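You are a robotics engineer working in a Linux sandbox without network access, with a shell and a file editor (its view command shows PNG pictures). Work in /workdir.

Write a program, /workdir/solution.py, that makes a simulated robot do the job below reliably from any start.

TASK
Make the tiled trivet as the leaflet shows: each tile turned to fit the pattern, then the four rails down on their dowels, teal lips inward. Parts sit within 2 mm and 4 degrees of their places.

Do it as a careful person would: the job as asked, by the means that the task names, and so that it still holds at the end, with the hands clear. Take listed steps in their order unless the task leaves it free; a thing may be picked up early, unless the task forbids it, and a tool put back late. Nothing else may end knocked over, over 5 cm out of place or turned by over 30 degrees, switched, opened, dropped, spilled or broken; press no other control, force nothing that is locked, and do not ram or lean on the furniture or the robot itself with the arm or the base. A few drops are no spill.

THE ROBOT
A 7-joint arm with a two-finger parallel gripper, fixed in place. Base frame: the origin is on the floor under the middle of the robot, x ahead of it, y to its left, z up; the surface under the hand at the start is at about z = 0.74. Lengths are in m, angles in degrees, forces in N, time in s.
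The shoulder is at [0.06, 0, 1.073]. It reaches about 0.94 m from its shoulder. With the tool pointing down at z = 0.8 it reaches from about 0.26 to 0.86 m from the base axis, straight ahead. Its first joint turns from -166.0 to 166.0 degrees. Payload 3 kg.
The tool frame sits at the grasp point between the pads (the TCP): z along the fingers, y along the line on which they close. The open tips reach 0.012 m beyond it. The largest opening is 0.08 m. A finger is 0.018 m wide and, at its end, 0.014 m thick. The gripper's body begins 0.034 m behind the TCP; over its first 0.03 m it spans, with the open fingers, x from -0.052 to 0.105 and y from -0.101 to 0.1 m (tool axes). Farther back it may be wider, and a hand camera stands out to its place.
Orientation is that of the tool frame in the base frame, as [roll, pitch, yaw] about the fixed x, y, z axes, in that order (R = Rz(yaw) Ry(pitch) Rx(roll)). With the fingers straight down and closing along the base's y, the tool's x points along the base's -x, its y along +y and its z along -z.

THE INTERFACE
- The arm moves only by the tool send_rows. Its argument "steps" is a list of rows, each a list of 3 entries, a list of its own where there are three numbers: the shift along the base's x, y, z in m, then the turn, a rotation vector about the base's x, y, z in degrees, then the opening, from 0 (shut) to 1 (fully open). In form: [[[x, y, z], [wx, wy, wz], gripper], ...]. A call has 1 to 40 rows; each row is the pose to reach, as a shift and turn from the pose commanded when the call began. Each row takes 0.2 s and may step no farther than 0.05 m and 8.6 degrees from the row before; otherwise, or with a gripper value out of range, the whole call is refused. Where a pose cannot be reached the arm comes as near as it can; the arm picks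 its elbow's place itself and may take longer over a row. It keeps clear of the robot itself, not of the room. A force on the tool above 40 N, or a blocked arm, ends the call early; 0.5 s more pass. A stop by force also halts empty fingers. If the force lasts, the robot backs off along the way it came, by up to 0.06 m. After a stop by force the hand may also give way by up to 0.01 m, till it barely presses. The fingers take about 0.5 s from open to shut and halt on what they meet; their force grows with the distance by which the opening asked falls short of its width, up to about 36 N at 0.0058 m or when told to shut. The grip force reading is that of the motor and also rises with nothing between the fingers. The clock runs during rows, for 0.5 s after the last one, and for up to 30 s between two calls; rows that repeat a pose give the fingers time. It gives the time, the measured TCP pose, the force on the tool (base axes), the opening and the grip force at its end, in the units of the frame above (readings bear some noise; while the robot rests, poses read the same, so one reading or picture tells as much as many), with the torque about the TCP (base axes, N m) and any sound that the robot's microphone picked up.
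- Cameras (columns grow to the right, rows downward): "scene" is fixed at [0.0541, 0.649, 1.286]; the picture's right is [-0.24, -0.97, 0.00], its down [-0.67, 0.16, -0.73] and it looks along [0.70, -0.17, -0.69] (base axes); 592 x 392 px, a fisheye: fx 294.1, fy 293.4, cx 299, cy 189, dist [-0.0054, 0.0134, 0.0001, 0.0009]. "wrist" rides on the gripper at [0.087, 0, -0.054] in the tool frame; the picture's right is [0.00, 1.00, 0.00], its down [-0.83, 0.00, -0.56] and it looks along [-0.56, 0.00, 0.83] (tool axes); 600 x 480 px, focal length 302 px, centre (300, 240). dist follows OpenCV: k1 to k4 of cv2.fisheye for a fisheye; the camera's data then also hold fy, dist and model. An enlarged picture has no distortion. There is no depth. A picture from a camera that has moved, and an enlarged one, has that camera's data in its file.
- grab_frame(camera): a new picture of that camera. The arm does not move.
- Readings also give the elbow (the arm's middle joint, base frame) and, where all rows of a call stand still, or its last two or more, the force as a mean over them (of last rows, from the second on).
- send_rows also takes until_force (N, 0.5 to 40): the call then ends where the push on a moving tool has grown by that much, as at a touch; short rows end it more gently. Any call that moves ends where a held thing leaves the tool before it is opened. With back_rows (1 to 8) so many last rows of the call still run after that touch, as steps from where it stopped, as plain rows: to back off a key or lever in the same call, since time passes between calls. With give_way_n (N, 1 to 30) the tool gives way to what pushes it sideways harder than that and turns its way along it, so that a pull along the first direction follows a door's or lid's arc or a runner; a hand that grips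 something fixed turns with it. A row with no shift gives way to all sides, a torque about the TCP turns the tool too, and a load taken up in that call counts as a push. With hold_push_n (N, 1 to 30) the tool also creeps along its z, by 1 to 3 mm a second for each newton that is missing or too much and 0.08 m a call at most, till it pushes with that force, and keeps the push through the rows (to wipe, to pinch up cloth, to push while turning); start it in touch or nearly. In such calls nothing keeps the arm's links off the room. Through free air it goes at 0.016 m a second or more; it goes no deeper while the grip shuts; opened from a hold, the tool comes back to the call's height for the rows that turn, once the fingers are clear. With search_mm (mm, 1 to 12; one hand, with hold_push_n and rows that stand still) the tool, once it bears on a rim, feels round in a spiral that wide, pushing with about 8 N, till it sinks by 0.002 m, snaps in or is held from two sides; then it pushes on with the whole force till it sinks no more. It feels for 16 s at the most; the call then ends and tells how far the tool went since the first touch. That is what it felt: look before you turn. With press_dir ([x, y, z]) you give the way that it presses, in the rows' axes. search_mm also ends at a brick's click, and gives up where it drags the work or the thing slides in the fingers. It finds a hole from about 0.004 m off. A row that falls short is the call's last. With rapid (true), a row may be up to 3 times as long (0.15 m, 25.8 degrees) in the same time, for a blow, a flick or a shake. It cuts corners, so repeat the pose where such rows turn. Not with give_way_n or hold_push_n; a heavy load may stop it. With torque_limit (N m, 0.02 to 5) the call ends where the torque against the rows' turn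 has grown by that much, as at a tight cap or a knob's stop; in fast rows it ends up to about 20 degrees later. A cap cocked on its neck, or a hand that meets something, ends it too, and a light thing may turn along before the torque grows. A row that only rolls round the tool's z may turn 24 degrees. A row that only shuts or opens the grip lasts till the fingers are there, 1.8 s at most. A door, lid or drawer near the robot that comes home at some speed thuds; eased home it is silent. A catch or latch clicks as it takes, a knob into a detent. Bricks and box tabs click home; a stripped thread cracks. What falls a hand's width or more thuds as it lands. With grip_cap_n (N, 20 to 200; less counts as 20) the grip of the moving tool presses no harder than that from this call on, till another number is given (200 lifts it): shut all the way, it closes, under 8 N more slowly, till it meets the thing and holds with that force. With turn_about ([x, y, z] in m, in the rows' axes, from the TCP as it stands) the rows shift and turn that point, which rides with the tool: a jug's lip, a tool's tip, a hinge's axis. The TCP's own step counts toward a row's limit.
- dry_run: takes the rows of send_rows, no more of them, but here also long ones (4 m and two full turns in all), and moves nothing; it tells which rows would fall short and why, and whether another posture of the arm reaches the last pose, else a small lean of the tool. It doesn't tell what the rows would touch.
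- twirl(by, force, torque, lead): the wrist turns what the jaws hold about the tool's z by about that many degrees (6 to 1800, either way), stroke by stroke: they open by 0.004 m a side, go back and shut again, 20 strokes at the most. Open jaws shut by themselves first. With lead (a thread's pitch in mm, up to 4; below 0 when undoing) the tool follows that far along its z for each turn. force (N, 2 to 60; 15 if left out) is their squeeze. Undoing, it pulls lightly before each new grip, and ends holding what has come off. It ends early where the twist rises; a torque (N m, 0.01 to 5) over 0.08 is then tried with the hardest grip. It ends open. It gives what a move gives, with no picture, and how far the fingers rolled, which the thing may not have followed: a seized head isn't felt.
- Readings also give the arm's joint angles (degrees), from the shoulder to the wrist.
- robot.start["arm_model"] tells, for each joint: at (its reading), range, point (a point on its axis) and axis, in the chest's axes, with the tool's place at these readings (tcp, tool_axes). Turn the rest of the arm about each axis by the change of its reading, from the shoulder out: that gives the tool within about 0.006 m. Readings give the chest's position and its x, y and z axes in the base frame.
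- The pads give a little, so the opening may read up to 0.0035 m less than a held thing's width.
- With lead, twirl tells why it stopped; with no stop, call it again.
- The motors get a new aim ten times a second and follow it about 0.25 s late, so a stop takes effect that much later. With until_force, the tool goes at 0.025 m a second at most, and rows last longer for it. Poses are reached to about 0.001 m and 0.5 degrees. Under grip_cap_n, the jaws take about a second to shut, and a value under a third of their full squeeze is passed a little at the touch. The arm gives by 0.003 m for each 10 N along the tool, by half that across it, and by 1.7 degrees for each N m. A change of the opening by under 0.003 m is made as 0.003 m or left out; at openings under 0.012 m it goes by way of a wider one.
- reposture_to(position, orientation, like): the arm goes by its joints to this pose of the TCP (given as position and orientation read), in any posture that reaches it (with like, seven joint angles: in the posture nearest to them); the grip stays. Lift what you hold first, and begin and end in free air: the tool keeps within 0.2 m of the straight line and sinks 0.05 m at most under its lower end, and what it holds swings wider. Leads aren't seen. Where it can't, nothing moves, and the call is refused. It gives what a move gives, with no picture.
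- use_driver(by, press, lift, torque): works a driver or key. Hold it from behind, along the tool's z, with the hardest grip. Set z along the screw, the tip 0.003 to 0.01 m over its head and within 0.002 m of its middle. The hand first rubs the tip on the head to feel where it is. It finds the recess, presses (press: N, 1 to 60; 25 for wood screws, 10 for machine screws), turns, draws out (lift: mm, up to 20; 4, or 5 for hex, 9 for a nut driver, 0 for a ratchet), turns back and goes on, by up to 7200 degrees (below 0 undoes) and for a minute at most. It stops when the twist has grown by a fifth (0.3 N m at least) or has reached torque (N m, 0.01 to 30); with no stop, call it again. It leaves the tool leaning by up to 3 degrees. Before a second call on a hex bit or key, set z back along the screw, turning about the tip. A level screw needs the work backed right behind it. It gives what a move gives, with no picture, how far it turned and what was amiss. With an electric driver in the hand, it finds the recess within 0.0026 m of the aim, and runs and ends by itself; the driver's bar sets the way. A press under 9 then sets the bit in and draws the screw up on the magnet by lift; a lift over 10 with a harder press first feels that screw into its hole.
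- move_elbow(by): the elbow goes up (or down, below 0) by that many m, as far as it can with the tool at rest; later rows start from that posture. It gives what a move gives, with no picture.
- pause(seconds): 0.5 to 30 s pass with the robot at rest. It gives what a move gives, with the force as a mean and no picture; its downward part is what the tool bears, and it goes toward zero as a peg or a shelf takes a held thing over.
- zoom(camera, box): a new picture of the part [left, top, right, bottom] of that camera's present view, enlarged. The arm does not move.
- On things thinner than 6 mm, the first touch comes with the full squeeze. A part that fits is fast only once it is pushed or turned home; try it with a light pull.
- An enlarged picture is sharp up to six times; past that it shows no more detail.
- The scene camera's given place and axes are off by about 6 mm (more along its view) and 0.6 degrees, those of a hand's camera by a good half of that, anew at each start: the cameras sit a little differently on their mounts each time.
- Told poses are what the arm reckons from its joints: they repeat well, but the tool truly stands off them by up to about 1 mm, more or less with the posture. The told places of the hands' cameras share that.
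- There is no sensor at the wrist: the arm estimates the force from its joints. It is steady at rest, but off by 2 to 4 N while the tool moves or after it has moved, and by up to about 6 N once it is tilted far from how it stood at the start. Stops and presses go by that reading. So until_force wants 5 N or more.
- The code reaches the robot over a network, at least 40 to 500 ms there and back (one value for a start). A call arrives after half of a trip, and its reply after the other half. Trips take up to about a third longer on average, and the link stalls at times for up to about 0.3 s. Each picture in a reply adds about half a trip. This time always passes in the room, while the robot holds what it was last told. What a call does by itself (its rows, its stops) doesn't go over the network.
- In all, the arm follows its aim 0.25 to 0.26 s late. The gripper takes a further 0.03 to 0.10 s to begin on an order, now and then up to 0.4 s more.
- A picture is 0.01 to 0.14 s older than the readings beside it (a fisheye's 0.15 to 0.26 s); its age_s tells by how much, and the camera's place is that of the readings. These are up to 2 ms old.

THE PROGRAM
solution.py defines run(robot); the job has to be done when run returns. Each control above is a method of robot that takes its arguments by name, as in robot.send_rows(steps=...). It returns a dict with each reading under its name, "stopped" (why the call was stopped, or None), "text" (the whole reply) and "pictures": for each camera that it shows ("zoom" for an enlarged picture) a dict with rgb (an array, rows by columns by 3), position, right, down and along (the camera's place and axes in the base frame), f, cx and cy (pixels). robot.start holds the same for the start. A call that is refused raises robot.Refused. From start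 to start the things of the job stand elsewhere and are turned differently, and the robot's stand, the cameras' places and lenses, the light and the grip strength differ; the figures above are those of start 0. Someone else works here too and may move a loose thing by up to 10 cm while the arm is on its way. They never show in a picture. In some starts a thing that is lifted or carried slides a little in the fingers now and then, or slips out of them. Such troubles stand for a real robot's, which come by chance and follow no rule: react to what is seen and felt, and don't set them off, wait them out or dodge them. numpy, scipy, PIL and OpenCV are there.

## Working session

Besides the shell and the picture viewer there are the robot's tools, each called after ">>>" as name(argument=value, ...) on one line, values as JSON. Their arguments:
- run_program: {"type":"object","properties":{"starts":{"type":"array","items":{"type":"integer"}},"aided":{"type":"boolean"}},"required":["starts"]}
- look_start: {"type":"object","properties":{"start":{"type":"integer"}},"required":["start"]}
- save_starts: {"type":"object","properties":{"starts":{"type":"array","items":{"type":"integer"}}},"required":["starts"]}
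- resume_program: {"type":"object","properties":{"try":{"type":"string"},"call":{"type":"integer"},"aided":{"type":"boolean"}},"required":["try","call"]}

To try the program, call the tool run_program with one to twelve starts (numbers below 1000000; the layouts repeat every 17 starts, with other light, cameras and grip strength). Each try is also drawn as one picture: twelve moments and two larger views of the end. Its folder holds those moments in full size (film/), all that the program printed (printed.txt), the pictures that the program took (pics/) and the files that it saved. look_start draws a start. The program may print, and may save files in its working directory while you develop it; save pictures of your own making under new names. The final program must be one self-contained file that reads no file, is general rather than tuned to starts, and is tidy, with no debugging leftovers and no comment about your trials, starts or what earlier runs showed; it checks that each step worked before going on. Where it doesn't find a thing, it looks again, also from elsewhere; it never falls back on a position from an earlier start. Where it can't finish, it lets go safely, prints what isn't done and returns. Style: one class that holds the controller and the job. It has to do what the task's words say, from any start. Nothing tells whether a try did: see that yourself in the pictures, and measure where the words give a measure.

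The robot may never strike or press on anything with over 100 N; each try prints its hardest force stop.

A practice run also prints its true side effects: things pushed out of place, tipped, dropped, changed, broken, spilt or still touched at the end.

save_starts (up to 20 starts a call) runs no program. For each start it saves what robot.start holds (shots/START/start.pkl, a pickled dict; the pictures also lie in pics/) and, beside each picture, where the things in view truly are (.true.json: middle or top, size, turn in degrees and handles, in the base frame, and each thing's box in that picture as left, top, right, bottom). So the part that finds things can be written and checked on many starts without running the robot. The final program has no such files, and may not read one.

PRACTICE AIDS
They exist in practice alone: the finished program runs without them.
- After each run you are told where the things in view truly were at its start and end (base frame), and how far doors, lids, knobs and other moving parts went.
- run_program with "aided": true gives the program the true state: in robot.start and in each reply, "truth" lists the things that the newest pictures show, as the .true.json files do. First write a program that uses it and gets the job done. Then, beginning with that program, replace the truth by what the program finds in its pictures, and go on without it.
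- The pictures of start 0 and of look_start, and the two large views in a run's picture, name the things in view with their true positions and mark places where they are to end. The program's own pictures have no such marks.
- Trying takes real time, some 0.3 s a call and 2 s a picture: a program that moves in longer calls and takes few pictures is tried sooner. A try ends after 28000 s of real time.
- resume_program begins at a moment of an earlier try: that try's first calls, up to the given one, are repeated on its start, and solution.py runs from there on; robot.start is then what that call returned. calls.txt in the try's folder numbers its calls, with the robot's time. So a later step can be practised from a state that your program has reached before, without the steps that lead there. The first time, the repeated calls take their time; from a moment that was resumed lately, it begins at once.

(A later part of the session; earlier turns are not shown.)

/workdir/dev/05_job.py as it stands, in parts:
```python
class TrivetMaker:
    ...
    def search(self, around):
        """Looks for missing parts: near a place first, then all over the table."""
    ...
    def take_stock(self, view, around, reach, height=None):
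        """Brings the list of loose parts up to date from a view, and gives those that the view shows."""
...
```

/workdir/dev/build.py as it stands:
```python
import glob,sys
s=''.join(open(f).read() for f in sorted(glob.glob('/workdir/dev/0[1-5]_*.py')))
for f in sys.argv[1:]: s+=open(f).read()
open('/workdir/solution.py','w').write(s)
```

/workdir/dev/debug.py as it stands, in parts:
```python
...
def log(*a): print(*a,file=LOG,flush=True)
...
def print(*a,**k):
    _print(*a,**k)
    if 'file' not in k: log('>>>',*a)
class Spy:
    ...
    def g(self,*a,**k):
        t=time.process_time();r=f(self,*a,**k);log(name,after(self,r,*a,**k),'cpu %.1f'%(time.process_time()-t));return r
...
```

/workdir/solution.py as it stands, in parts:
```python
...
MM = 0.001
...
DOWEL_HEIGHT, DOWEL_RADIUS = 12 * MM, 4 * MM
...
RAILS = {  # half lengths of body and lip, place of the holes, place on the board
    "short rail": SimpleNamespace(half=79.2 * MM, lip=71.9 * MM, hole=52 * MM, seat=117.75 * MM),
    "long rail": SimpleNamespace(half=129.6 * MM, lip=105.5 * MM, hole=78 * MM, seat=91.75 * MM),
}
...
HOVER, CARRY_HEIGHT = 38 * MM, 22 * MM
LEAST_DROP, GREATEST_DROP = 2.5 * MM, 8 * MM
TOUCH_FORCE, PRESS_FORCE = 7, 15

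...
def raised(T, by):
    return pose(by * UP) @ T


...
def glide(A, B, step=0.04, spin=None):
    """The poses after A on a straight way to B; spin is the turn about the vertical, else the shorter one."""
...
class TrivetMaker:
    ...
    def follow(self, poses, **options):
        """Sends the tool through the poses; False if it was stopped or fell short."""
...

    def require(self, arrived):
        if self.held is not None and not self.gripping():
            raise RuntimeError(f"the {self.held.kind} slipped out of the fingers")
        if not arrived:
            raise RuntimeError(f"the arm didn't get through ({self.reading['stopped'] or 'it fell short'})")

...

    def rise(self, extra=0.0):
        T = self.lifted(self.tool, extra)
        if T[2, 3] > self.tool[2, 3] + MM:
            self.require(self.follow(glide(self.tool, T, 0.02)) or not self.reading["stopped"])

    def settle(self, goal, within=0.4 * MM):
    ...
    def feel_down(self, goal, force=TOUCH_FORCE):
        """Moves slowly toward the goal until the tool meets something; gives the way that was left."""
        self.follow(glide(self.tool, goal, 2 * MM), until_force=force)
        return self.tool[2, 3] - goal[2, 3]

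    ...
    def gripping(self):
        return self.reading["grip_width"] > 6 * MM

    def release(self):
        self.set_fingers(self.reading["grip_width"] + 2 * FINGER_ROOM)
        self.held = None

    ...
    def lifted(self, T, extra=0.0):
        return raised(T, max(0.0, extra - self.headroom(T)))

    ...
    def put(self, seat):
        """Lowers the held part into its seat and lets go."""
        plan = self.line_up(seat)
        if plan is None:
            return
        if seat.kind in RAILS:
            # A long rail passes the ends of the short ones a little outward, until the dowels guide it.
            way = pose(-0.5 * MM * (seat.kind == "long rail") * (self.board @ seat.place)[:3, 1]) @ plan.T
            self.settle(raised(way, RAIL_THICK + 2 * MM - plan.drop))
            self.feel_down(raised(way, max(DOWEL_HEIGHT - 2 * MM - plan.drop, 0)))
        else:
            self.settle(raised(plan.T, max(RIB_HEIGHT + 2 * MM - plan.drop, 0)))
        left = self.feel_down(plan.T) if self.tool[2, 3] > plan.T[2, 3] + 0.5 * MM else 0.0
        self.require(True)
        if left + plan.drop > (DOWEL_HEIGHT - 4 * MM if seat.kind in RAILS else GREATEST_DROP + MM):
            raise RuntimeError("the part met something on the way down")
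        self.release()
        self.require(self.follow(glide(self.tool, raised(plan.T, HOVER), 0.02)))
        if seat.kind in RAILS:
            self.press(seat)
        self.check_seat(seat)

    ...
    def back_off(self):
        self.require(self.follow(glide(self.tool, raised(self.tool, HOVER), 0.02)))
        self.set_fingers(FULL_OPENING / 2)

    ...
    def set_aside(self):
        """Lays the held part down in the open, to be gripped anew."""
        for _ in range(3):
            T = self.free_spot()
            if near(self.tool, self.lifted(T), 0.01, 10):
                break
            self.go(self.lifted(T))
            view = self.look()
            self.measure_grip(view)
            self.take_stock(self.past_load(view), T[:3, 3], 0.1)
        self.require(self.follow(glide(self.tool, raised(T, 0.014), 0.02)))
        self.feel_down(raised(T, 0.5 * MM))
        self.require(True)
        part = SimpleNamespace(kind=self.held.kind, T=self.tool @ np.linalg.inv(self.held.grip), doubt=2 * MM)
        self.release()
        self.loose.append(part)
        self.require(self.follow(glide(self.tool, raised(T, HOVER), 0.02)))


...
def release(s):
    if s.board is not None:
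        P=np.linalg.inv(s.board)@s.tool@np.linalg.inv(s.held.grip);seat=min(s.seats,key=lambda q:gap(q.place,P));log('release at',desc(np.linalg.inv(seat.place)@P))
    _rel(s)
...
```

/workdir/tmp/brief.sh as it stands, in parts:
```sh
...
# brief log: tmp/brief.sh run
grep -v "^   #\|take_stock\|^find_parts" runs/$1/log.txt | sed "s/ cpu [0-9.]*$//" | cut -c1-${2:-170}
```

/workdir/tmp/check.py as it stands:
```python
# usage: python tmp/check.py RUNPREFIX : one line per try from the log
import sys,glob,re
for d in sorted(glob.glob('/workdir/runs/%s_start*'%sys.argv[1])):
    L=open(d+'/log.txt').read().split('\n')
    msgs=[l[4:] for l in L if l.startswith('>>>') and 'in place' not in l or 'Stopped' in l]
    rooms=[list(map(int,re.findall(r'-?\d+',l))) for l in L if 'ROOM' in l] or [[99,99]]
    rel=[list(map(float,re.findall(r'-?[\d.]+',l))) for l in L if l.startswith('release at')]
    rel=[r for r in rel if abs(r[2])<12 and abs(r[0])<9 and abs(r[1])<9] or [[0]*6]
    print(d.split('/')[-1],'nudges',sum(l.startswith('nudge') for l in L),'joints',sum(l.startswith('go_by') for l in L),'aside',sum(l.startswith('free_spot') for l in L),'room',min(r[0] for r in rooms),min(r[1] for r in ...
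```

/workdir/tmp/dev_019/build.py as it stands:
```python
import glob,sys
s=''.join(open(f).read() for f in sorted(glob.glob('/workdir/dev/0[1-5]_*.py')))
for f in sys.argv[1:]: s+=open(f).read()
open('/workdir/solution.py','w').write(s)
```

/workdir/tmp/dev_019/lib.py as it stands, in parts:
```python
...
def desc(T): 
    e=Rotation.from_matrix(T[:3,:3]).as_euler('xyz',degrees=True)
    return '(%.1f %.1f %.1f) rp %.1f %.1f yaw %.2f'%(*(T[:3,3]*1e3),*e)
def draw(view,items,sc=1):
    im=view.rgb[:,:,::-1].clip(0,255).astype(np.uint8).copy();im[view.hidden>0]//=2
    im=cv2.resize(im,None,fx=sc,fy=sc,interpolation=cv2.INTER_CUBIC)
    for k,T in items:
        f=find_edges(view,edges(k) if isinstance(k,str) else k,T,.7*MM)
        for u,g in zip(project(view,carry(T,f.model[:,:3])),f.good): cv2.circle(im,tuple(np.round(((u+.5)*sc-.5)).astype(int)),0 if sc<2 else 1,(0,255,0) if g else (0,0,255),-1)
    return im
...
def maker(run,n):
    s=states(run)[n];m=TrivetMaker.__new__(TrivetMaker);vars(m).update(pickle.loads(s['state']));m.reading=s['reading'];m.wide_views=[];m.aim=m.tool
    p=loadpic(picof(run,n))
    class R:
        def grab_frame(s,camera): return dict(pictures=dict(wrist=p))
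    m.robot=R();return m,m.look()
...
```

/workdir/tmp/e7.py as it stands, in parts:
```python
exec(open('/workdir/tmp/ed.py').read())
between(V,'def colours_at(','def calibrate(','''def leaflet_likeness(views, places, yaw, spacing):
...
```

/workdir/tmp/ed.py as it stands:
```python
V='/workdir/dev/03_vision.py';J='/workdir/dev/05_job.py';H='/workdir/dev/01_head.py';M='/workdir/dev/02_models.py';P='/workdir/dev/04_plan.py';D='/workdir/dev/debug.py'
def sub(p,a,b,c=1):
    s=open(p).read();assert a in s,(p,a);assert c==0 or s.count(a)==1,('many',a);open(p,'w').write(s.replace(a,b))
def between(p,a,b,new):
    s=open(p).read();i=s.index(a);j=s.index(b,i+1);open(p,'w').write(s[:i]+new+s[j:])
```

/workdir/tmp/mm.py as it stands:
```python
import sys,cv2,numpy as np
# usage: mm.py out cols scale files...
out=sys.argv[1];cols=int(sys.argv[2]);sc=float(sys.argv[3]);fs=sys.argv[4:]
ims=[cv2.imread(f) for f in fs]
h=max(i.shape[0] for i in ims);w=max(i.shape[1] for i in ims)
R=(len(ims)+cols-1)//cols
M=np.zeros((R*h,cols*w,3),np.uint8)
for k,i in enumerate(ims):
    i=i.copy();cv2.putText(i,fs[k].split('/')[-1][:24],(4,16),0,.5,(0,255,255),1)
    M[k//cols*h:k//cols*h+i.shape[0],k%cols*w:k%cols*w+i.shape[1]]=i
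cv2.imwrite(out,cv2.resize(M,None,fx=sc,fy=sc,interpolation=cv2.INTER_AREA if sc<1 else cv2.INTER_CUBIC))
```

>>> run_program(starts=[62,64,67,70])

```text
start 62: the program ran to its end; ended at 638 s after 336 calls; force stops 0; side effects: none; picture: runs/024_start62/film.png
truly, at the start (base frame, m): blue tile middle [0.493, -0.383, 0.754], turned 2.0 degrees; green tile middle [0.649, -0.305, 0.754], turned 0.0 degrees; green tile middle [0.649, -0.227, 0.754], turned 177.0 degrees; blue tile middle [0.571, -0.227, 0.754], turned 179.0 degrees; green tile middle [0.775, -0.408, 0.751], turned -153.0 degrees; yellow tile middle [0.571, -0.383, 0.754], turned -2.0 degrees; yellow tile middle [0.659, -0.399, 0.754], turned -172.0 degrees; green tile middle [0.727, -0.305, 0.754], turned -2.0 degrees; blue tile middle [0.571, -0.305, 0.754], turned 93.0 degrees; green tile middle [0.493, -0.184, 0.752], turned 12.0 degrees; green tile middle [0.745, -0.212, 0.754], turned 123.0 degrees; blue tile middle [0.493, -0.258, 0.754], turned -101.0 degrees; long rail middle [0.657, 0.178, 0.756], turned -175.0 degrees; long rail middle [0.646, 0.297, 0.756], turned -175.0 degrees; short rail middle [0.652, 0.237, 0.756], turned -175.0 degrees; short rail middle [0.6, 0.371, 0.756], turned 25.0 degrees
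truly, at the end (base frame, m): blue tile middle [0.752, 0.058, 0.765], turned 180.0 degrees; green tile middle [0.7, 0.057, 0.765], turned -180.0 degrees; green tile middle [0.648, -0.047, 0.765], turned -90.0 degrees; blue tile middle [0.648, -0.098, 0.765], turned 0.0 degrees; green tile middle [0.752, 0.006, 0.765], turned 90.0 degrees; yellow tile middle [0.7, 0.006, 0.765], turned -180.0 degrees; yellow tile middle [0.7, -0.046, 0.765], turned 0.0 degrees; green tile middle [0.7, -0.098, 0.765], turned 0.0 degrees; blue tile middle [0.648, 0.058, 0.765], turned -90.0 degrees; green tile middle [0.752, -0.046, 0.765], turned 90.0 degrees; green tile middle [0.648, 0.006, 0.765], turned -91.0 degrees; blue tile middle [0.752, -0.098, 0.765], turned 89.0 degrees; long rail middle [0.612, -0.02, 0.767], turned -90.0 degrees; long rail middle [0.789, -0.021, 0.767], turned 90.0 degrees; short rail middle [0.7, 0.094, 0.767], turned 180.0 degrees; short rail middle [0.7, -0.135, 0.767], turned 0.0 degrees
yellow tile: in place
yellow tile: in place
green tile: in place
green tile: in place
green tile: in place
green tile: in place
green tile: in place
green tile: in place
blue tile: in place
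blue tile: in place
blue tile: in place
blue tile: in place
short rail: in place
short rail: in place
long rail: the part met something on the way down
long rail: the part met something on the way down
long rail: in place
long rail: in place
The trivet is made.

start 64: the program ran to its end; ended at 653 s after 339 calls; force stops 0; side effects: none; picture: runs/024_start64/film.png
truly, at the start (base frame, m): blue tile middle [0.493, -0.283, 0.754], turned 2.0 degrees; green tile middle [0.649, -0.205, 0.754], turned 0.0 degrees; green tile middle [0.649, -0.127, 0.754], turned 177.0 degrees; blue tile middle [0.57, -0.095, 0.754], turned -15.0 degrees; green tile middle [0.742, -0.318, 0.754], turned 93.0 degrees; yellow tile middle [0.571, -0.283, 0.754], turned -2.0 degrees; yellow tile middle [0.649, -0.283, 0.754], turned 88.0 degrees; green tile middle [0.727, -0.205, 0.754], turned -2.0 degrees; blue tile middle [0.567, -0.216, 0.754], turned 179.0 degrees; green tile middle [0.493, -0.127, 0.754], turned 88.0 degrees; green tile middle [0.745, -0.128, 0.754], turned -68.0 degrees; blue tile middle [0.493, -0.205, 0.754], turned -178.0 degrees; long rail middle [0.635, 0.307, 0.756], turned 175.0 degrees; long rail middle [0.645, 0.426, 0.756], turned 175.0 degrees; short rail middle [0.64, 0.366, 0.756], turned 175.0 degrees; short rail middle [0.65, 0.486, 0.756], turned 175.0 degrees
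truly, at the end (base frame, m): blue tile middle [0.752, 0.157, 0.765], turned 180.0 degrees; green tile middle [0.7, 0.002, 0.765], turned 0.0 degrees; green tile middle [0.7, 0.158, 0.765], turned -180.0 degrees; blue tile middle [0.648, 0.158, 0.765], turned -90.0 degrees; green tile middle [0.648, 0.106, 0.765], turned -90.0 degrees; yellow tile middle [0.7, 0.106, 0.765], turned 180.0 degrees; yellow tile middle [0.7, 0.054, 0.765], turned 0.0 degrees; green tile middle [0.648, 0.054, 0.765], turned -90.0 degrees; blue tile middle [0.648, 0.002, 0.765], turned 0.0 degrees; green tile middle [0.752, 0.106, 0.765], turned 90.0 degrees; green tile middle [0.752, 0.054, 0.765], turned 90.0 degrees; blue tile middle [0.752, 0.002, 0.765], turned 90.0 degrees; long rail middle [0.612, 0.08, 0.767], turned -90.0 degrees; long rail middle [0.788, 0.08, 0.767], turned 90.0 degrees; short rail middle [0.7, 0.194, 0.767], turned -180.0 degrees; short rail middle [0.7, -0.035, 0.767], turned 0.0 degrees
yellow tile: in place
yellow tile: in place
green tile: in place
green tile: in place
green tile: in place
green tile: in place
green tile: in place
green tile: in place
blue tile: in place
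blue tile: in place
blue tile: in place
blue tile: a blue tile is no longer where it was
blue tile: in place
short rail: in place
short rail: the part met something on the way down
short rail: in place
long rail: the part met something on the way down
long rail: in place
long rail: the arm didn't get through (it fell short)
long rail: in place
The trivet is made.

start 67: the program ran to its end; ended at 593 s after 325 calls; force stops 0; side effects: none; picture: runs/024_start67/film.png
truly, at the start (base frame, m): blue tile middle [0.619, 0.149, 0.754], turned 47.0 degrees; green tile middle [0.675, 0.314, 0.754], turned 45.0 degrees; green tile middle [0.619, 0.369, 0.754], turned -138.0 degrees; blue tile middle [0.564, 0.314, 0.754], turned -136.0 degrees; green tile middle [0.81, 0.342, 0.753], turned 5.0 degrees; yellow tile middle [0.675, 0.204, 0.754], turned 43.0 degrees; yellow tile middle [0.73, 0.259, 0.754], turned 133.0 degrees; green tile middle [0.736, 0.4, 0.754], turned 135.0 degrees; blue tile middle [0.619, 0.259, 0.754], turned 138.0 degrees; green tile middle [0.509, 0.259, 0.754], turned 133.0 degrees; green tile middle [0.675, 0.451, 0.754], turned -100.0 degrees; blue tile middle [0.564, 0.204, 0.754], turned -133.0 degrees; long rail middle [0.311, 0.642, 0.756], turned -130.0 degrees; long rail middle [0.22, 0.72, 0.756], turned -130.0 degrees; short rail middle [0.266, 0.681, 0.756], turned -130.0 degrees; short rail middle [0.19, 0.797, 0.756], turned -110.0 degrees
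truly, at the end (base frame, m): blue tile middle [0.491, 0.643, 0.765], turned -135.0 degrees; green tile middle [0.564, 0.497, 0.765], turned 45.0 degrees; green tile middle [0.454, 0.607, 0.765], turned -135.0 degrees; blue tile middle [0.528, 0.46, 0.765], turned 45.0 degrees; green tile middle [0.528, 0.607, 0.765], turned 135.0 degrees; yellow tile middle [0.491, 0.57, 0.765], turned -135.0 degrees; yellow tile middle [0.528, 0.533, 0.765], turned 45.0 degrees; green tile middle [0.454, 0.533, 0.765], turned -45.0 degrees; blue tile middle [0.417, 0.57, 0.765], turned -45.0 degrees; green tile middle [0.564, 0.57, 0.765], turned 135.0 degrees; green tile middle [0.491, 0.496, 0.765], turned -45.0 degrees; blue tile middle [0.601, 0.534, 0.765], turned 135.0 degrees; long rail middle [0.446, 0.489, 0.767], turned -45.0 degrees; long rail middle [0.571, 0.614, 0.767], turned 135.0 degrees; short rail middle [0.428, 0.633, 0.767], turned -135.0 degrees; short rail middle [0.59, 0.471, 0.767], turned 45.0 degrees
yellow tile: in place
yellow tile: in place
green tile: in place
green tile: in place
green tile: in place
green tile: in place
green tile: in place
green tile: in place
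blue tile: in place
blue tile: in place
blue tile: in place
blue tile: in place
short rail: in place
short rail: in place
long rail: in place
long rail: the part met something on the way down
long rail: in place
The trivet is made.

start 70: the program ran to its end; ended at 642 s after 327 calls; force stops 0; side effects: none; picture: runs/024_start70/film.png
truly, at the start (base frame, m): blue tile middle [0.493, -0.383, 0.754], turned 2.0 degrees; green tile middle [0.649, -0.305, 0.754], turned 0.0 degrees; green tile middle [0.649, -0.227, 0.754], turned 177.0 degrees; blue tile middle [0.571, -0.227, 0.754], turned 179.0 degrees; green tile middle [0.78, -0.367, 0.75], turned -3.0 degrees; yellow tile middle [0.571, -0.383, 0.754], turned -2.0 degrees; yellow tile middle [0.686, -0.417, 0.754], turned 137.0 degrees; green tile middle [0.727, -0.305, 0.754], turned -2.0 degrees; blue tile middle [0.571, -0.305, 0.754], turned 93.0 degrees; green tile middle [0.49, -0.185, 0.753], turned -140.0 degrees; green tile middle [0.724, -0.212, 0.754], turned -173.0 degrees; blue tile middle [0.489, -0.266, 0.754], turned 120.0 degrees; long rail middle [0.666, 0.176, 0.756], turned -171.0 degrees; long rail middle [0.646, 0.294, 0.756], turned -171.0 degrees; short rail middle [0.656, 0.235, 0.756], turned -171.0 degrees; short rail middle [0.636, 0.353, 0.756], turned -171.0 degrees
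truly, at the end (base frame, m): blue tile middle [0.752, 0.058, 0.765], turned -180.0 degrees; green tile middle [0.7, 0.058, 0.765], turned 180.0 degrees; green tile middle [0.648, -0.046, 0.765], turned -90.0 degrees; blue tile middle [0.648, -0.098, 0.765], turned 0.0 degrees; green tile middle [0.752, 0.006, 0.765], turned 90.0 degrees; yellow tile middle [0.7, -0.046, 0.765], turned 0.0 degrees; yellow tile middle [0.7, 0.006, 0.765], turned 180.0 degrees; green tile middle [0.7, -0.098, 0.765], turned 0.0 degrees; blue tile middle [0.648, 0.058, 0.765], turned -90.0 degrees; green tile middle [0.752, -0.046, 0.765], turned 90.0 degrees; green tile middle [0.648, 0.006, 0.765], turned -90.0 degrees; blue tile middle [0.752, -0.098, 0.765], turned 90.0 degrees; long rail middle [0.612, -0.02, 0.767], turned -90.0 degrees; long rail middle [0.789, -0.02, 0.767], turned 90.0 degrees; short rail middle [0.7, 0.095, 0.767], turned 180.0 degrees; short rail middle [0.7, -0.135, 0.767], turned 0.0 degrees
yellow tile: in place
yellow tile: in place
green tile: in place
green tile: in place
green tile: in place
green tile: in place
green tile: in place
green tile: in place
blue tile: in place
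blue tile: in place
blue tile: in place
blue tile: in place
short rail: in place
short rail: a finger met something beside a short rail
short rail: a short rail lies too awkwardly to be gripped
short rail: in place
long rail: in place
long rail: in place
The trivet is made.
```

```bash
cd /workdir; python tmp/check.py 024 | cut -c1-90; cat > tmp/rails.py <<'EOF'
import sys,glob,re
for d in sorted(sum((glob.glob('/workdir/runs/%s_start*'%a) for a in sys.argv[1:]),[])):
    L=open(d+'/log.txt').read().split('\n');kind=None;z0=None;out=[]
    for l in L:
        if l.startswith('choose ('): kind=l.split("'")[1]
        if kind and 'rail' in kind:
            if l.startswith('measure_board (True'): b=list(map(float,re.findall(r'-?[\d.]+',l.split("'")[1])))
            if l.startswith('measure_grip (True'): g=list(map(float,re.findall(r'-?[\d.]+',l.split("'")[1])))
            if "'until_force': 7" in l and 'g0.00' in l:
                p=list(map(float,re.search(r'-> \[([^]]*)\]',l).group(1).split()))
                out.append('%.1f%s'%(p[2]-b[2]-14.5-g[2],'*' if 'stopped' in l else ''))
            if l.startswith('release at'): out.append('R('+' '.join(l[12:].split()[:2])+')')
            if "'until_force': 15" in l:
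                p=list(map(float,re.search(r'-> \[([^]]*)\]',l).group(1).split()));out.append('P%.1f'%(p[2]-12-b[2]-14.5))
            if l.startswith('>>>'): out.append('|' if 'in place' in l else '!')
    print(d.split('/')[-1],' '.join(out))
EOF
python tmp/rails.py 019 021 022 023 024
```

```text
024_start62 nudges 2 joints 2 aside 0 room 49 16 maxoff 0.8  ['long rail: the part met som
024_start64 nudges 0 joints 2 aside 2 room 60 24 maxoff 0.7  ['blue tile: a blue tile is n
024_start67 nudges 0 joints 7 aside 0 room 99 99 maxoff 0.6  ['long rail: the part met som
024_start70 nudges 0 joints 2 aside 0 room 50 6 maxoff 0.9  ['short rail: a finger met som
019_start53 10.0 2.5 R(0.5 -0.2) P-0.5 | 9.9 2.7 R(-0.0 -0.5) P0.0 | 9.2 2.9 R(0.2 -0.6) P0.2 | 10.2 2.8 R(0.3 -0.5) P-0.2 | !
019_start55 
019_start56 10.5 2.6 R(0.2 -0.6) P0.1 | 11.0 2.4 R(-0.1 0.1) P0.0 | 10.0 2.4 R(0.1 -0.1) P0.1 | 9.8 3.2 R(0.2 -0.3) P0.3 | !
019_start60 10.2 2.7 R(0.2 -0.9) P0.3 | ! ! ! ! ! ! ! ! ! ! |
019_start63 10.8 2.3 R(0.1 0.3) P0.2 | ! 9.7 2.8 R(0.2 -0.3) P-0.3 | 10.0 2.3 R(0.6 -0.6) P-0.1 | 10.3 1.9 R(-0.0 0.1) P-0.4 | !
019_start65 10.6 2.4 R(0.4 -0.1) P-0.4 | 10.7 2.3 R(0.1 -0.3) P-0.3 | 10.5 2.3 R(-0.0 -0.4) P-0.7 | 9.4 3.6 R(0.1 0.2) P1.2 | !
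021_start51 ! ! -19.5 R(-105.8 -200.4) ! ! -6.7* ! 10.5 2.7 R(-0.1 -0.1) P-0.2 | -6.3* ! ! 9.9 2.9 R(0.2 -0.3) P0.3 | ! ! 9.7 2.4 R(-0.1 -0.1) P0.3 | ! ! 9.8 3.6 R(-0.2 -0.2) P2.1 | !
021_start54 ! ! -19.6 R(-135.8 -171.3) 10.9 2.7 R(0.3 -0.4) P-0.1 | -15.2* -15.9* -19.8 R(-118.9 -201.9) -16.2* -20.3 R(-93.9 -188.4) -15.8* 10.2 2.7 R(-0.3 0.4) | ! ! 9.5 2.4 R(-0.5 -0.2) P0.7 | ! ! 10.8 2.2 R(-0.6 -0.2) P0.0 | !
022_start57 ! 10.2 2.1 R(0.4 -0.6) P-0.5 | -7.1* 10.1 2.2 R(-0.0 -0.5) P-0.6 | 9.2 2.6 R(-0.1 -0.4) P-0.2 | 10.5 2.6 R(0.3 -0.4) P0.2 | !
022_start58 
022_start59 10.4 2.6 R(0.2 -0.5) P-0.3 | 10.0 2.4 R(0.5 0.0) P0.5 | 10.2 2.8 R(-0.2 -0.8) P0.0 | 10.4 2.9 R(0.3 -0.5) P0.2 | !
022_start61 
023_start52 9.5 3.1 R(-0.2 -0.1) P0.1 | 10.3 2.2 R(-0.4 -0.3) P0.0 | 10.6 2.1 R(0.2 -0.3) P0.1 | 12.0* 7.9* R(-0.2 -0.6) P8.6 ! 13.8* 8.0* R(-0.3 -1.0) P0.2 | !
023_start58 10.0 3.6 R(0.3 -0.4) P0.2 | 10.8 10.6* ! 10.9 10.0* ! 10.1 2.4 R(-0.1 -0.2) P0.1 | 11.1 1.5 R(0.2 -0.5) P0.4 | 10.3 7.6* R(-0.0 -0.3) P-0.2 | !
023_start61 9.6 2.6 R(-0.0 -0.3) P0.1 | 9.4 2.8 R(0.3 -0.2) P-0.3 | 10.8 2.4 R(-0.1 -0.2) P0.4 | 10.0 3.6 R(-0.2 -0.1) P1.2 | !
023_start62 
024_start62 9.7 2.6 R(-0.4 0.0) P-0.4 | 11.3 1.2 R(-0.4 -0.2) P-0.2 | 10.6 10.1* ! 10.6 9.6* ! 10.7 2.2 R(-0.7 -0.8) P-0.4 | 10.2 2.6 R(0.4 -0.0) P0.8 | !
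024_start64 10.1 2.1 R(-0.1 -0.3) P-0.3 | 11.4 11.2* ! 11.2 1.2 R(-0.7 -0.6) P-0.3 | 12.4 12.0* ! 11.2 3.3 R(0.3 -0.2) P0.2 | 9.0 3.7 R(-0.4 -0.5) P0.8 ! | !
024_start67 10.1 2.4 R(-0.2 -0.6) P-0.3 | 9.9 1.6 R(0.4 0.1) P0.0 | 9.9 2.2 R(-0.3 -0.2) P-0.1 | 9.9 9.6* ! 10.4 1.8 R(-0.1 0.4) P1.1 | !
024_start70 10.4 2.3 R(-0.1 -0.4) P0.3 | ! ! -5.7* 9.9 3.0 R(0.0 -0.9) P-0.1 | 10.7 2.0 R(-0.1 0.0) P0.3 | 10.5 2.5 R(-0.1 -0.5) P0.1 | !
```

```bash
cd /workdir && n=$(grep -n "fell short" runs/024_start64/log.txt | tail -1 | cut -d: -f1); sed -n "$((n-14)),$((n+3))p" runs/024_start64/log.txt | grep -v "take_stock\|boardfit" | sed "s/ cpu [0-9.]*$//" | cut -c1-260; echo; n=$(grep -n "a finger met" runs/024_start70/log.txt | tail -1 | cut -d: -f1); sed -n "$((n-8)),$((n+24))p" runs/024_start70/log.txt | grep -v "boardfit" | sed "s/ cpu [0-9.]*$//; s/ q\[[^]]*\]//" | cut -c1-200
```

```text
measure_grip (True, '(0.3 3.5 7.5 | -179.4 -0.3 -0.01)')
measure_board (True, '(699.7 79.7 759.2 | 0.0 0.0 89.90)')
   #319 t613 send_rows n2 d[ 1.1 -1.2  0.2] w[ 0.   0.1 -0.1] g0.00  -> [788.8  77.9 798.3] q[ 18  55 -16  77  17  51  88] F[0.0, -0.6, -1.5] w0.0300  
   #320 t614 send_rows n2 d[-0.3  1.9 -0.6] w[ 0.2 -0.   0.5] g0.00  -> [788.5  80.1 797.7] q[ 18  55 -15  77  17  51  88] F[-0.8, 0.6, -1.0] w0.0300  
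   #321 t616 send_rows n5 d[-0.  -0.1 -6.5] w[-0.2 -0.1 -0.1] g0.00 {'until_force': 7} -> [788.7  79.3 790.2] q[ 18  56 -15  77  17  50  88] F[-2.1, -1.3, -1.1] w0.0300  
   #322 t618 send_rows n5 d[-0.6  0.3 -7. ] w[-0.  -0.1 -0.1] g0.00 {'until_force': 7} -> [788.4  79.5 784.9] q[ 18  56 -15  77  17  50  88] F[-0.3, -3.4, 0.3] w0.0300  
release at (-0.4 -0.5 3.7 | -0.1 0.2 0.02)
   #323 t619 send_rows n1 d[0. 0. 0.] w[0 0 0] g0.47  -> [788.2  80.6 783.7] q[ 18  56 -15  77  17  50  88] F[-0.3, -0.2, -0.1] w0.0380  
   #324 t621 send_rows n3 d[-0.2 -0.8 38. ] w[ 0.2  0.1 -0. ] g0.47  -> [787.6  79.5 822.4] q[ 18  52 -16  78  17  53  88] F[0.2, -0.2, -1.9] w0.0380  
   #325 t622 send_rows n3 d[  3.7  -0.2 -24.3] w[-0.4 -0.6  0.1] g0.00  -> [791.4  79.7 797.1] q[ 18  55 -16  77  17  50  88] F[-0.3, 0.0, 0.1] w0.0000  
   #326 t626 send_rows n11 d[  0.   -0.1 -18.7] w[-0.1 -0.1  0. ] g0.00 {'until_force': 15} -> [792.1  80.  786.5] q[ 18  56 -15  76  17  50  88] F[-3.9, 0.3, 12.9] w0.0000  
   #327 t627 send_rows n3 d[ 0.  0. 38.] w[0. 0. 0.] g0.00  -> [791.3  79.8 816.4] q[ 18  53 -16  78  16  52  88] F[-0.2, 2.1, 1.0] w0.0000  
>>> long rail: the arm didn't get through (it fell short)
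   #328 t629 send_rows n5 d[ -3.   27.6 153. ] w[15.3  0.9  6.2] g0.00  -> [788.6 107.6 970.1] q[12 40 -9 75 23 67 79] F[-2.3, 0.3, -1.3] w0.0000  
   #329 grab_frame

sits_well (np.True_, '(0.1 -0.4 0.4 | -0.2 -0.1 -0.09)')
>>> short rail: in place
choose ('short rail', '(636.6 357.6 764.6 | 0.0 0.0 -170.56)', 'grip', '(0.0 3.4 7.3 | y180 s0)', 'cost 0.8 q [32. 47. -0. 95. -0. 38. 22.]')
   #243 t484 send_rows n9 d[-63.8 255.2 -14.8] w[0.1 0.2 9.6] g0.48  -> [636.8 354.4 809.7] F[0.7, -0.3, 0.7] w0.0400  
   #244 grab_frame
take_stock (3, 1)
   #245 t486 send_rows n3 d[ -0.7   0.2 -25.9] w[ 0.  -0.1 -0.1] g0.48  -> [636.8 354.1 784.7] F[0.9, 0.0, 1.4] w0.0400  
   #246 t489 send_rows n8 d[ -0.1   0.1 -12.4] w[-0.1  0.1 -0. ] g0.48 {'until_force': 7} -> [636.5 354.3 776. ] F[0.6, 0.0, 3.4] w0.0400 stopped in row 8: the force on the tool changed by as much as 
>>> short rail: a finger met something beside a short rail
   #247 t490 send_rows n2 d[ 0.   0.  18.9] w[0. 0. 0.] g0.48  -> [636.6 354.1 795.2] F[0.4, 1.5, 0.2] w0.0400  
choose ('short rail', '(636.0 357.7 764.7 | 0.0 0.0 -170.69)', 'grip', '(25.0 3.4 7.3 | y180 s0)', 'cost 1.1 q [ 32.  43.  -0. 101.  -0.  35.  23.]')
   #248 t492 send_rows n3 d[-24.7  -3.9  14.9] w[-0.1  0.1 -0.1] g0.48  -> [611.7 350.4 809.5] F[2.0, -0.2, -0.5] w0.0400  
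   #249 grab_frame
take_stock (3, 1)
>>> short rail: a short rail lies too awkwardly to be gripped
   #250 t496 send_rows n6 d[  8.3 -13.   69.6] w[-5.4 14.2 21.5] g0.48  -> [620.5 336.8 879.4] F[0.5, -0.6, -0.4] w0.0400  
   #251 grab_frame
take_stock (3, 3)
   #252 t503 send_rows n14 d[-1.9 -6.3 -0.4] w[  0.2  -0.  -90. ] g0.48  -> [618.6 331.4 879.7] F[-0.1, 0.5, 0.0] w0.0400  
   #253 grab_frame
take_stock (3, 2)
choose None
   #254 t508 send_rows n6 d[ -2.2   3.8 -91. ] w[-13.   -7.7   0. ] g0.00  -> [616.7 334.8 787.6] F[0.4, -0.5, 1.1] w0.0000  
   #255 t510 send_rows n11 d[ -0.2   0.1 -18.6] w[ 0.1 -0.1  0. ] g0.00 {'until_force': 7} -> [616.2 334.9 776.2] F[0.9, -1.0, 2.4] w0.0000 stopped in row 9: the force on the tool changed by as much a
   #256 t515 send_rows n21 d[-6.9 39.4  0. ] w[0. 0. 0.] g0.00 {'hold_push_n': 7} -> [610.6 373.9 776. ] F[1.8, -3.4, 6.1] w0.0000  
   #257 t517 send_rows n3 d[ 0.  0. 38.] w[0. 0. 0.] g0.00  -> [609.4 373.9 811. ] F[1.5, -0.5, 0.2] w0.0000  
   #258 t518 send_rows n1 d[0. 0. 0.] w[0 0 0] g0.50  -> [609.4 374.  811. ] F[1.3, -0.6, 0.4] w0.0400  
   #259 t520 send_rows n7 d[-15.6  23.  159.1] w[12.8  7.9  3.4] g0.00  -> [594.  397.  970.4] F[-1.4, 0.6, 0.0] w0.0000  
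   #260 grab_frame
```

```bash
cd /workdir && cat > tmp/f1.py <<'EOF'
exec(open('/workdir/dev/lib.py').read())
run='024_start70'
ims=[]
for n in (244,249,251,260):
    m,v=maker(run,n);sh=m.take_stock(v,m.tool[:3,3],0.15)
    ims.append(draw(v,[(p.kind,p.T) for p in m.loose],1))
    print(n,[(p.kind,desc(p.T),round(p.doubt*1e3,2)) for p in m.loose])
cv2.imwrite('/workdir/tmp/o.png',np.vstack([np.hstack(ims[:2]),np.hstack(ims[2:])]))
EOF
python tmp/f1.py
```

```text
244 [('long rail', '(645.6 298.5 764.0) rp 0.0 0.0 yaw -170.75', 0.77), ('long rail', '(666.3 180.2 764.0) rp 0.0 0.0 yaw -170.85', 1.02), ('short rail', '(636.0 357.7 764.7) rp 0.0 0.0 yaw -170.69', 0.22)]
249 [('long rail', '(645.6 298.5 764.0) rp 0.0 0.0 yaw -170.75', 0.77), ('long rail', '(666.3 180.2 764.0) rp 0.0 0.0 yaw -170.85', 1.02), ('short rail', '(616.0 334.8 764.5) rp 0.0 0.0 yaw -170.40', 0.32)]
251 [('short rail', '(615.8 334.7 765.0) rp 0.0 0.0 yaw -170.33', 0.55), ('long rail', '(664.8 180.1 764.2) rp 0.0 0.0 yaw -170.71', 0.72), ('long rail', '(645.6 298.5 764.0) rp 0.0 0.0 yaw -170.75', 0.77)]
260 [('long rail', '(664.8 180.1 764.2) rp 0.0 0.0 yaw -170.71', 0.72), ('long rail', '(645.1 298.5 762.6) rp 0.0 0.0 yaw -170.39', 0.83), ('short rail', '(610.4 374.2 764.7) rp 0.0 0.0 yaw -168.00', 1.14)]
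```

View /workdir/tmp/o.png

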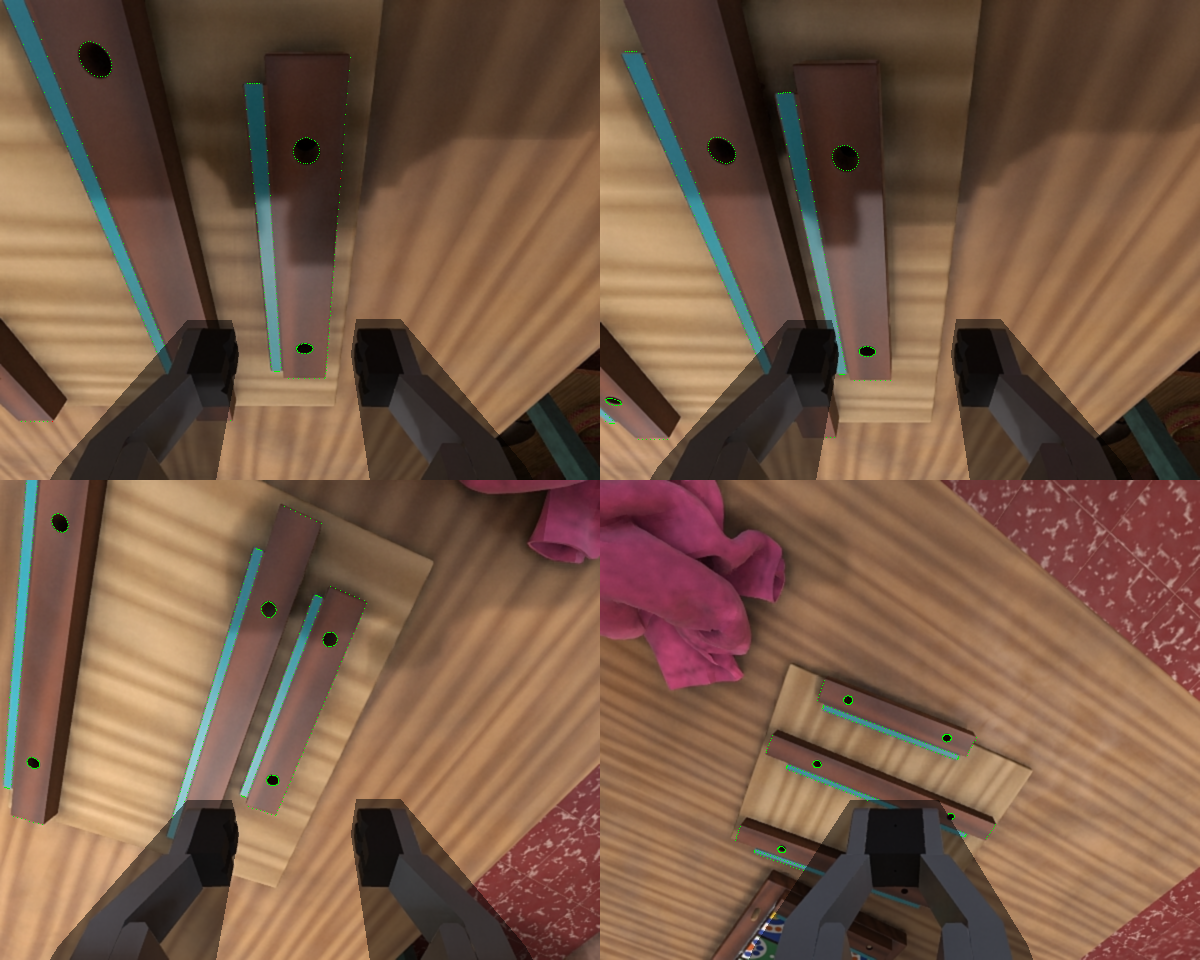

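```bash
cd /workdir && cat > tmp/e1.py <<'EOF'
exec(open('/workdir/tmp/ed.py').read())
sub(H,'TOUCH_FORCE, PRESS_FORCE = 7, 15','TOUCH_FORCE, DOWEL_FORCE, PRESS_FORCE = 7, 12, 15')
sub(J,'''        left = self.feel_down(plan.T) if self.tool[2, 3] > plan.T[2, 3] + 0.5 * MM else 0.0
        self.require(True)
        if left + plan.drop > (DOWEL_HEIGHT - 4 * MM if seat.kind in RAILS else GREATEST_DROP + MM):
            raise RuntimeError("the part met something on the way down")
        self.release()
        self.require(self.follow(glide(self.tool, raised(plan.T, HOVER), 0.02)))
''','''        force, highest = (DOWEL_FORCE, DOWEL_HEIGHT - 4 * MM) if seat.kind in RAILS else (TOUCH_FORCE, GREATEST_DROP + MM)
        left = self.feel_down(plan.T, force) if self.tool[2, 3] > plan.T[2, 3] + 0.5 * MM else 0.0
        self.check_load()
        if left + plan.drop > highest:
            raise RuntimeError("the part met something on the way down")
        self.release()
        self.withdraw(raised(plan.T, HOVER))
''')
sub(J,'''    def require(self, arrived):
        if self.held is not None and not self.gripping():
            raise RuntimeError(f"the {self.held.kind} slipped out of the fingers")
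        if not arrived:
''','''    def check_load(self):
        if self.held is not None and not self.gripping():
            raise RuntimeError(f"the {self.held.kind} slipped out of the fingers")

    def require(self, arrived):
        self.check_load()
        if not arrived:
''')
sub(J,'''    def rise(self, extra=0.0):
        T = self.lifted(self.tool, extra)
        if T[2, 3] > self.tool[2, 3] + MM:
            self.require(self.follow(glide(self.tool, T, 0.02)) or not self.reading["stopped"])
''','''    def withdraw(self, goal):
        """A straight move away from the work, which may fall short."""
        self.require(self.follow(glide(self.tool, goal, 0.02)) or not self.reading["stopped"])

    def rise(self, extra=0.0):
        T = self.lifted(self.tool, extra)
        if T[2, 3] > self.tool[2, 3] + MM:
            self.withdraw(T)
''')
sub(J,'''        self.require(self.follow(glide(self.tool, raised(self.tool, HOVER), 0.02)))
''','''        self.withdraw(raised(self.tool, HOVER))
''')
sub(J,'''        self.feel_down(raised(T, 0.5 * MM))
        self.require(True)
''','''        self.feel_down(raised(T, 0.5 * MM))
        self.check_load()
''')
sub(J,'''        self.require(self.follow(glide(self.tool, raised(T, HOVER), 0.02)))
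''','''        self.withdraw(raised(T, HOVER))
''')
EOF
python tmp/e1.py; python dev/build.py; awk 'length>120{print FILENAME":"FNR": "$0}' dev/0*.py; python -m pyflakes solution.py 2>&1 | head; python - <<'EOF'
import ast,re
s=open('/workdir/solution.py').read();t=ast.parse(s)
names=[n.name for n in ast.walk(t) if isinstance(n,ast.FunctionDef)]+[x.id for n in t.body if isinstance(n,ast.Assign) for x in ast.walk(n.targets[0]) if isinstance(x,ast.Name)]+[a.asname or a.name for n in t.body if isinstance(n,(ast.Import,ast.ImportFrom)) for a in n.names]
print([n for n in names if len(re.findall(r'\b%s\b'%n,s))<2])
EOF
```

```text
dev/02_models.py:37:     return [(oblong(-200, 200, -12, 12), WALNUT)] + [(disc((x * RAILS[kind].hole / MM, 0), 4.3), BLACK) for x in (-1, 1)]
dev/03_vision.py:235:                 fits += filter(None, (fit_part(view, *guess, holes=2) for guess in rail_guesses(view, ends, rise, lean)))
dev/05_job.py:129:             if self.reading["stopped"] or not near(self.tool, poses[count - 1], 0.008, 1.0 + 2.0 * (count == len(poses))):
dev/05_job.py:223:         rough = self.azimuth(goal[:3, 3]) - self.azimuth(self.tool[:3, 3]) - last_joint + self.reading["joint angles"][6]
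dev/05_job.py:374:             result = calibrate([*self.views_of(middle, 0.24, 4, (0,)), *self.views_of(middle, 0.16, 2, (0,))], self.board)
dev/05_job.py:703:         force, highest = (DOWEL_FORCE, DOWEL_HEIGHT - 4 * MM) if seat.kind in RAILS else (TOUCH_FORCE, GREATEST_DROP + MM)
python3.13: No module named pyflakes
['__init__']
```

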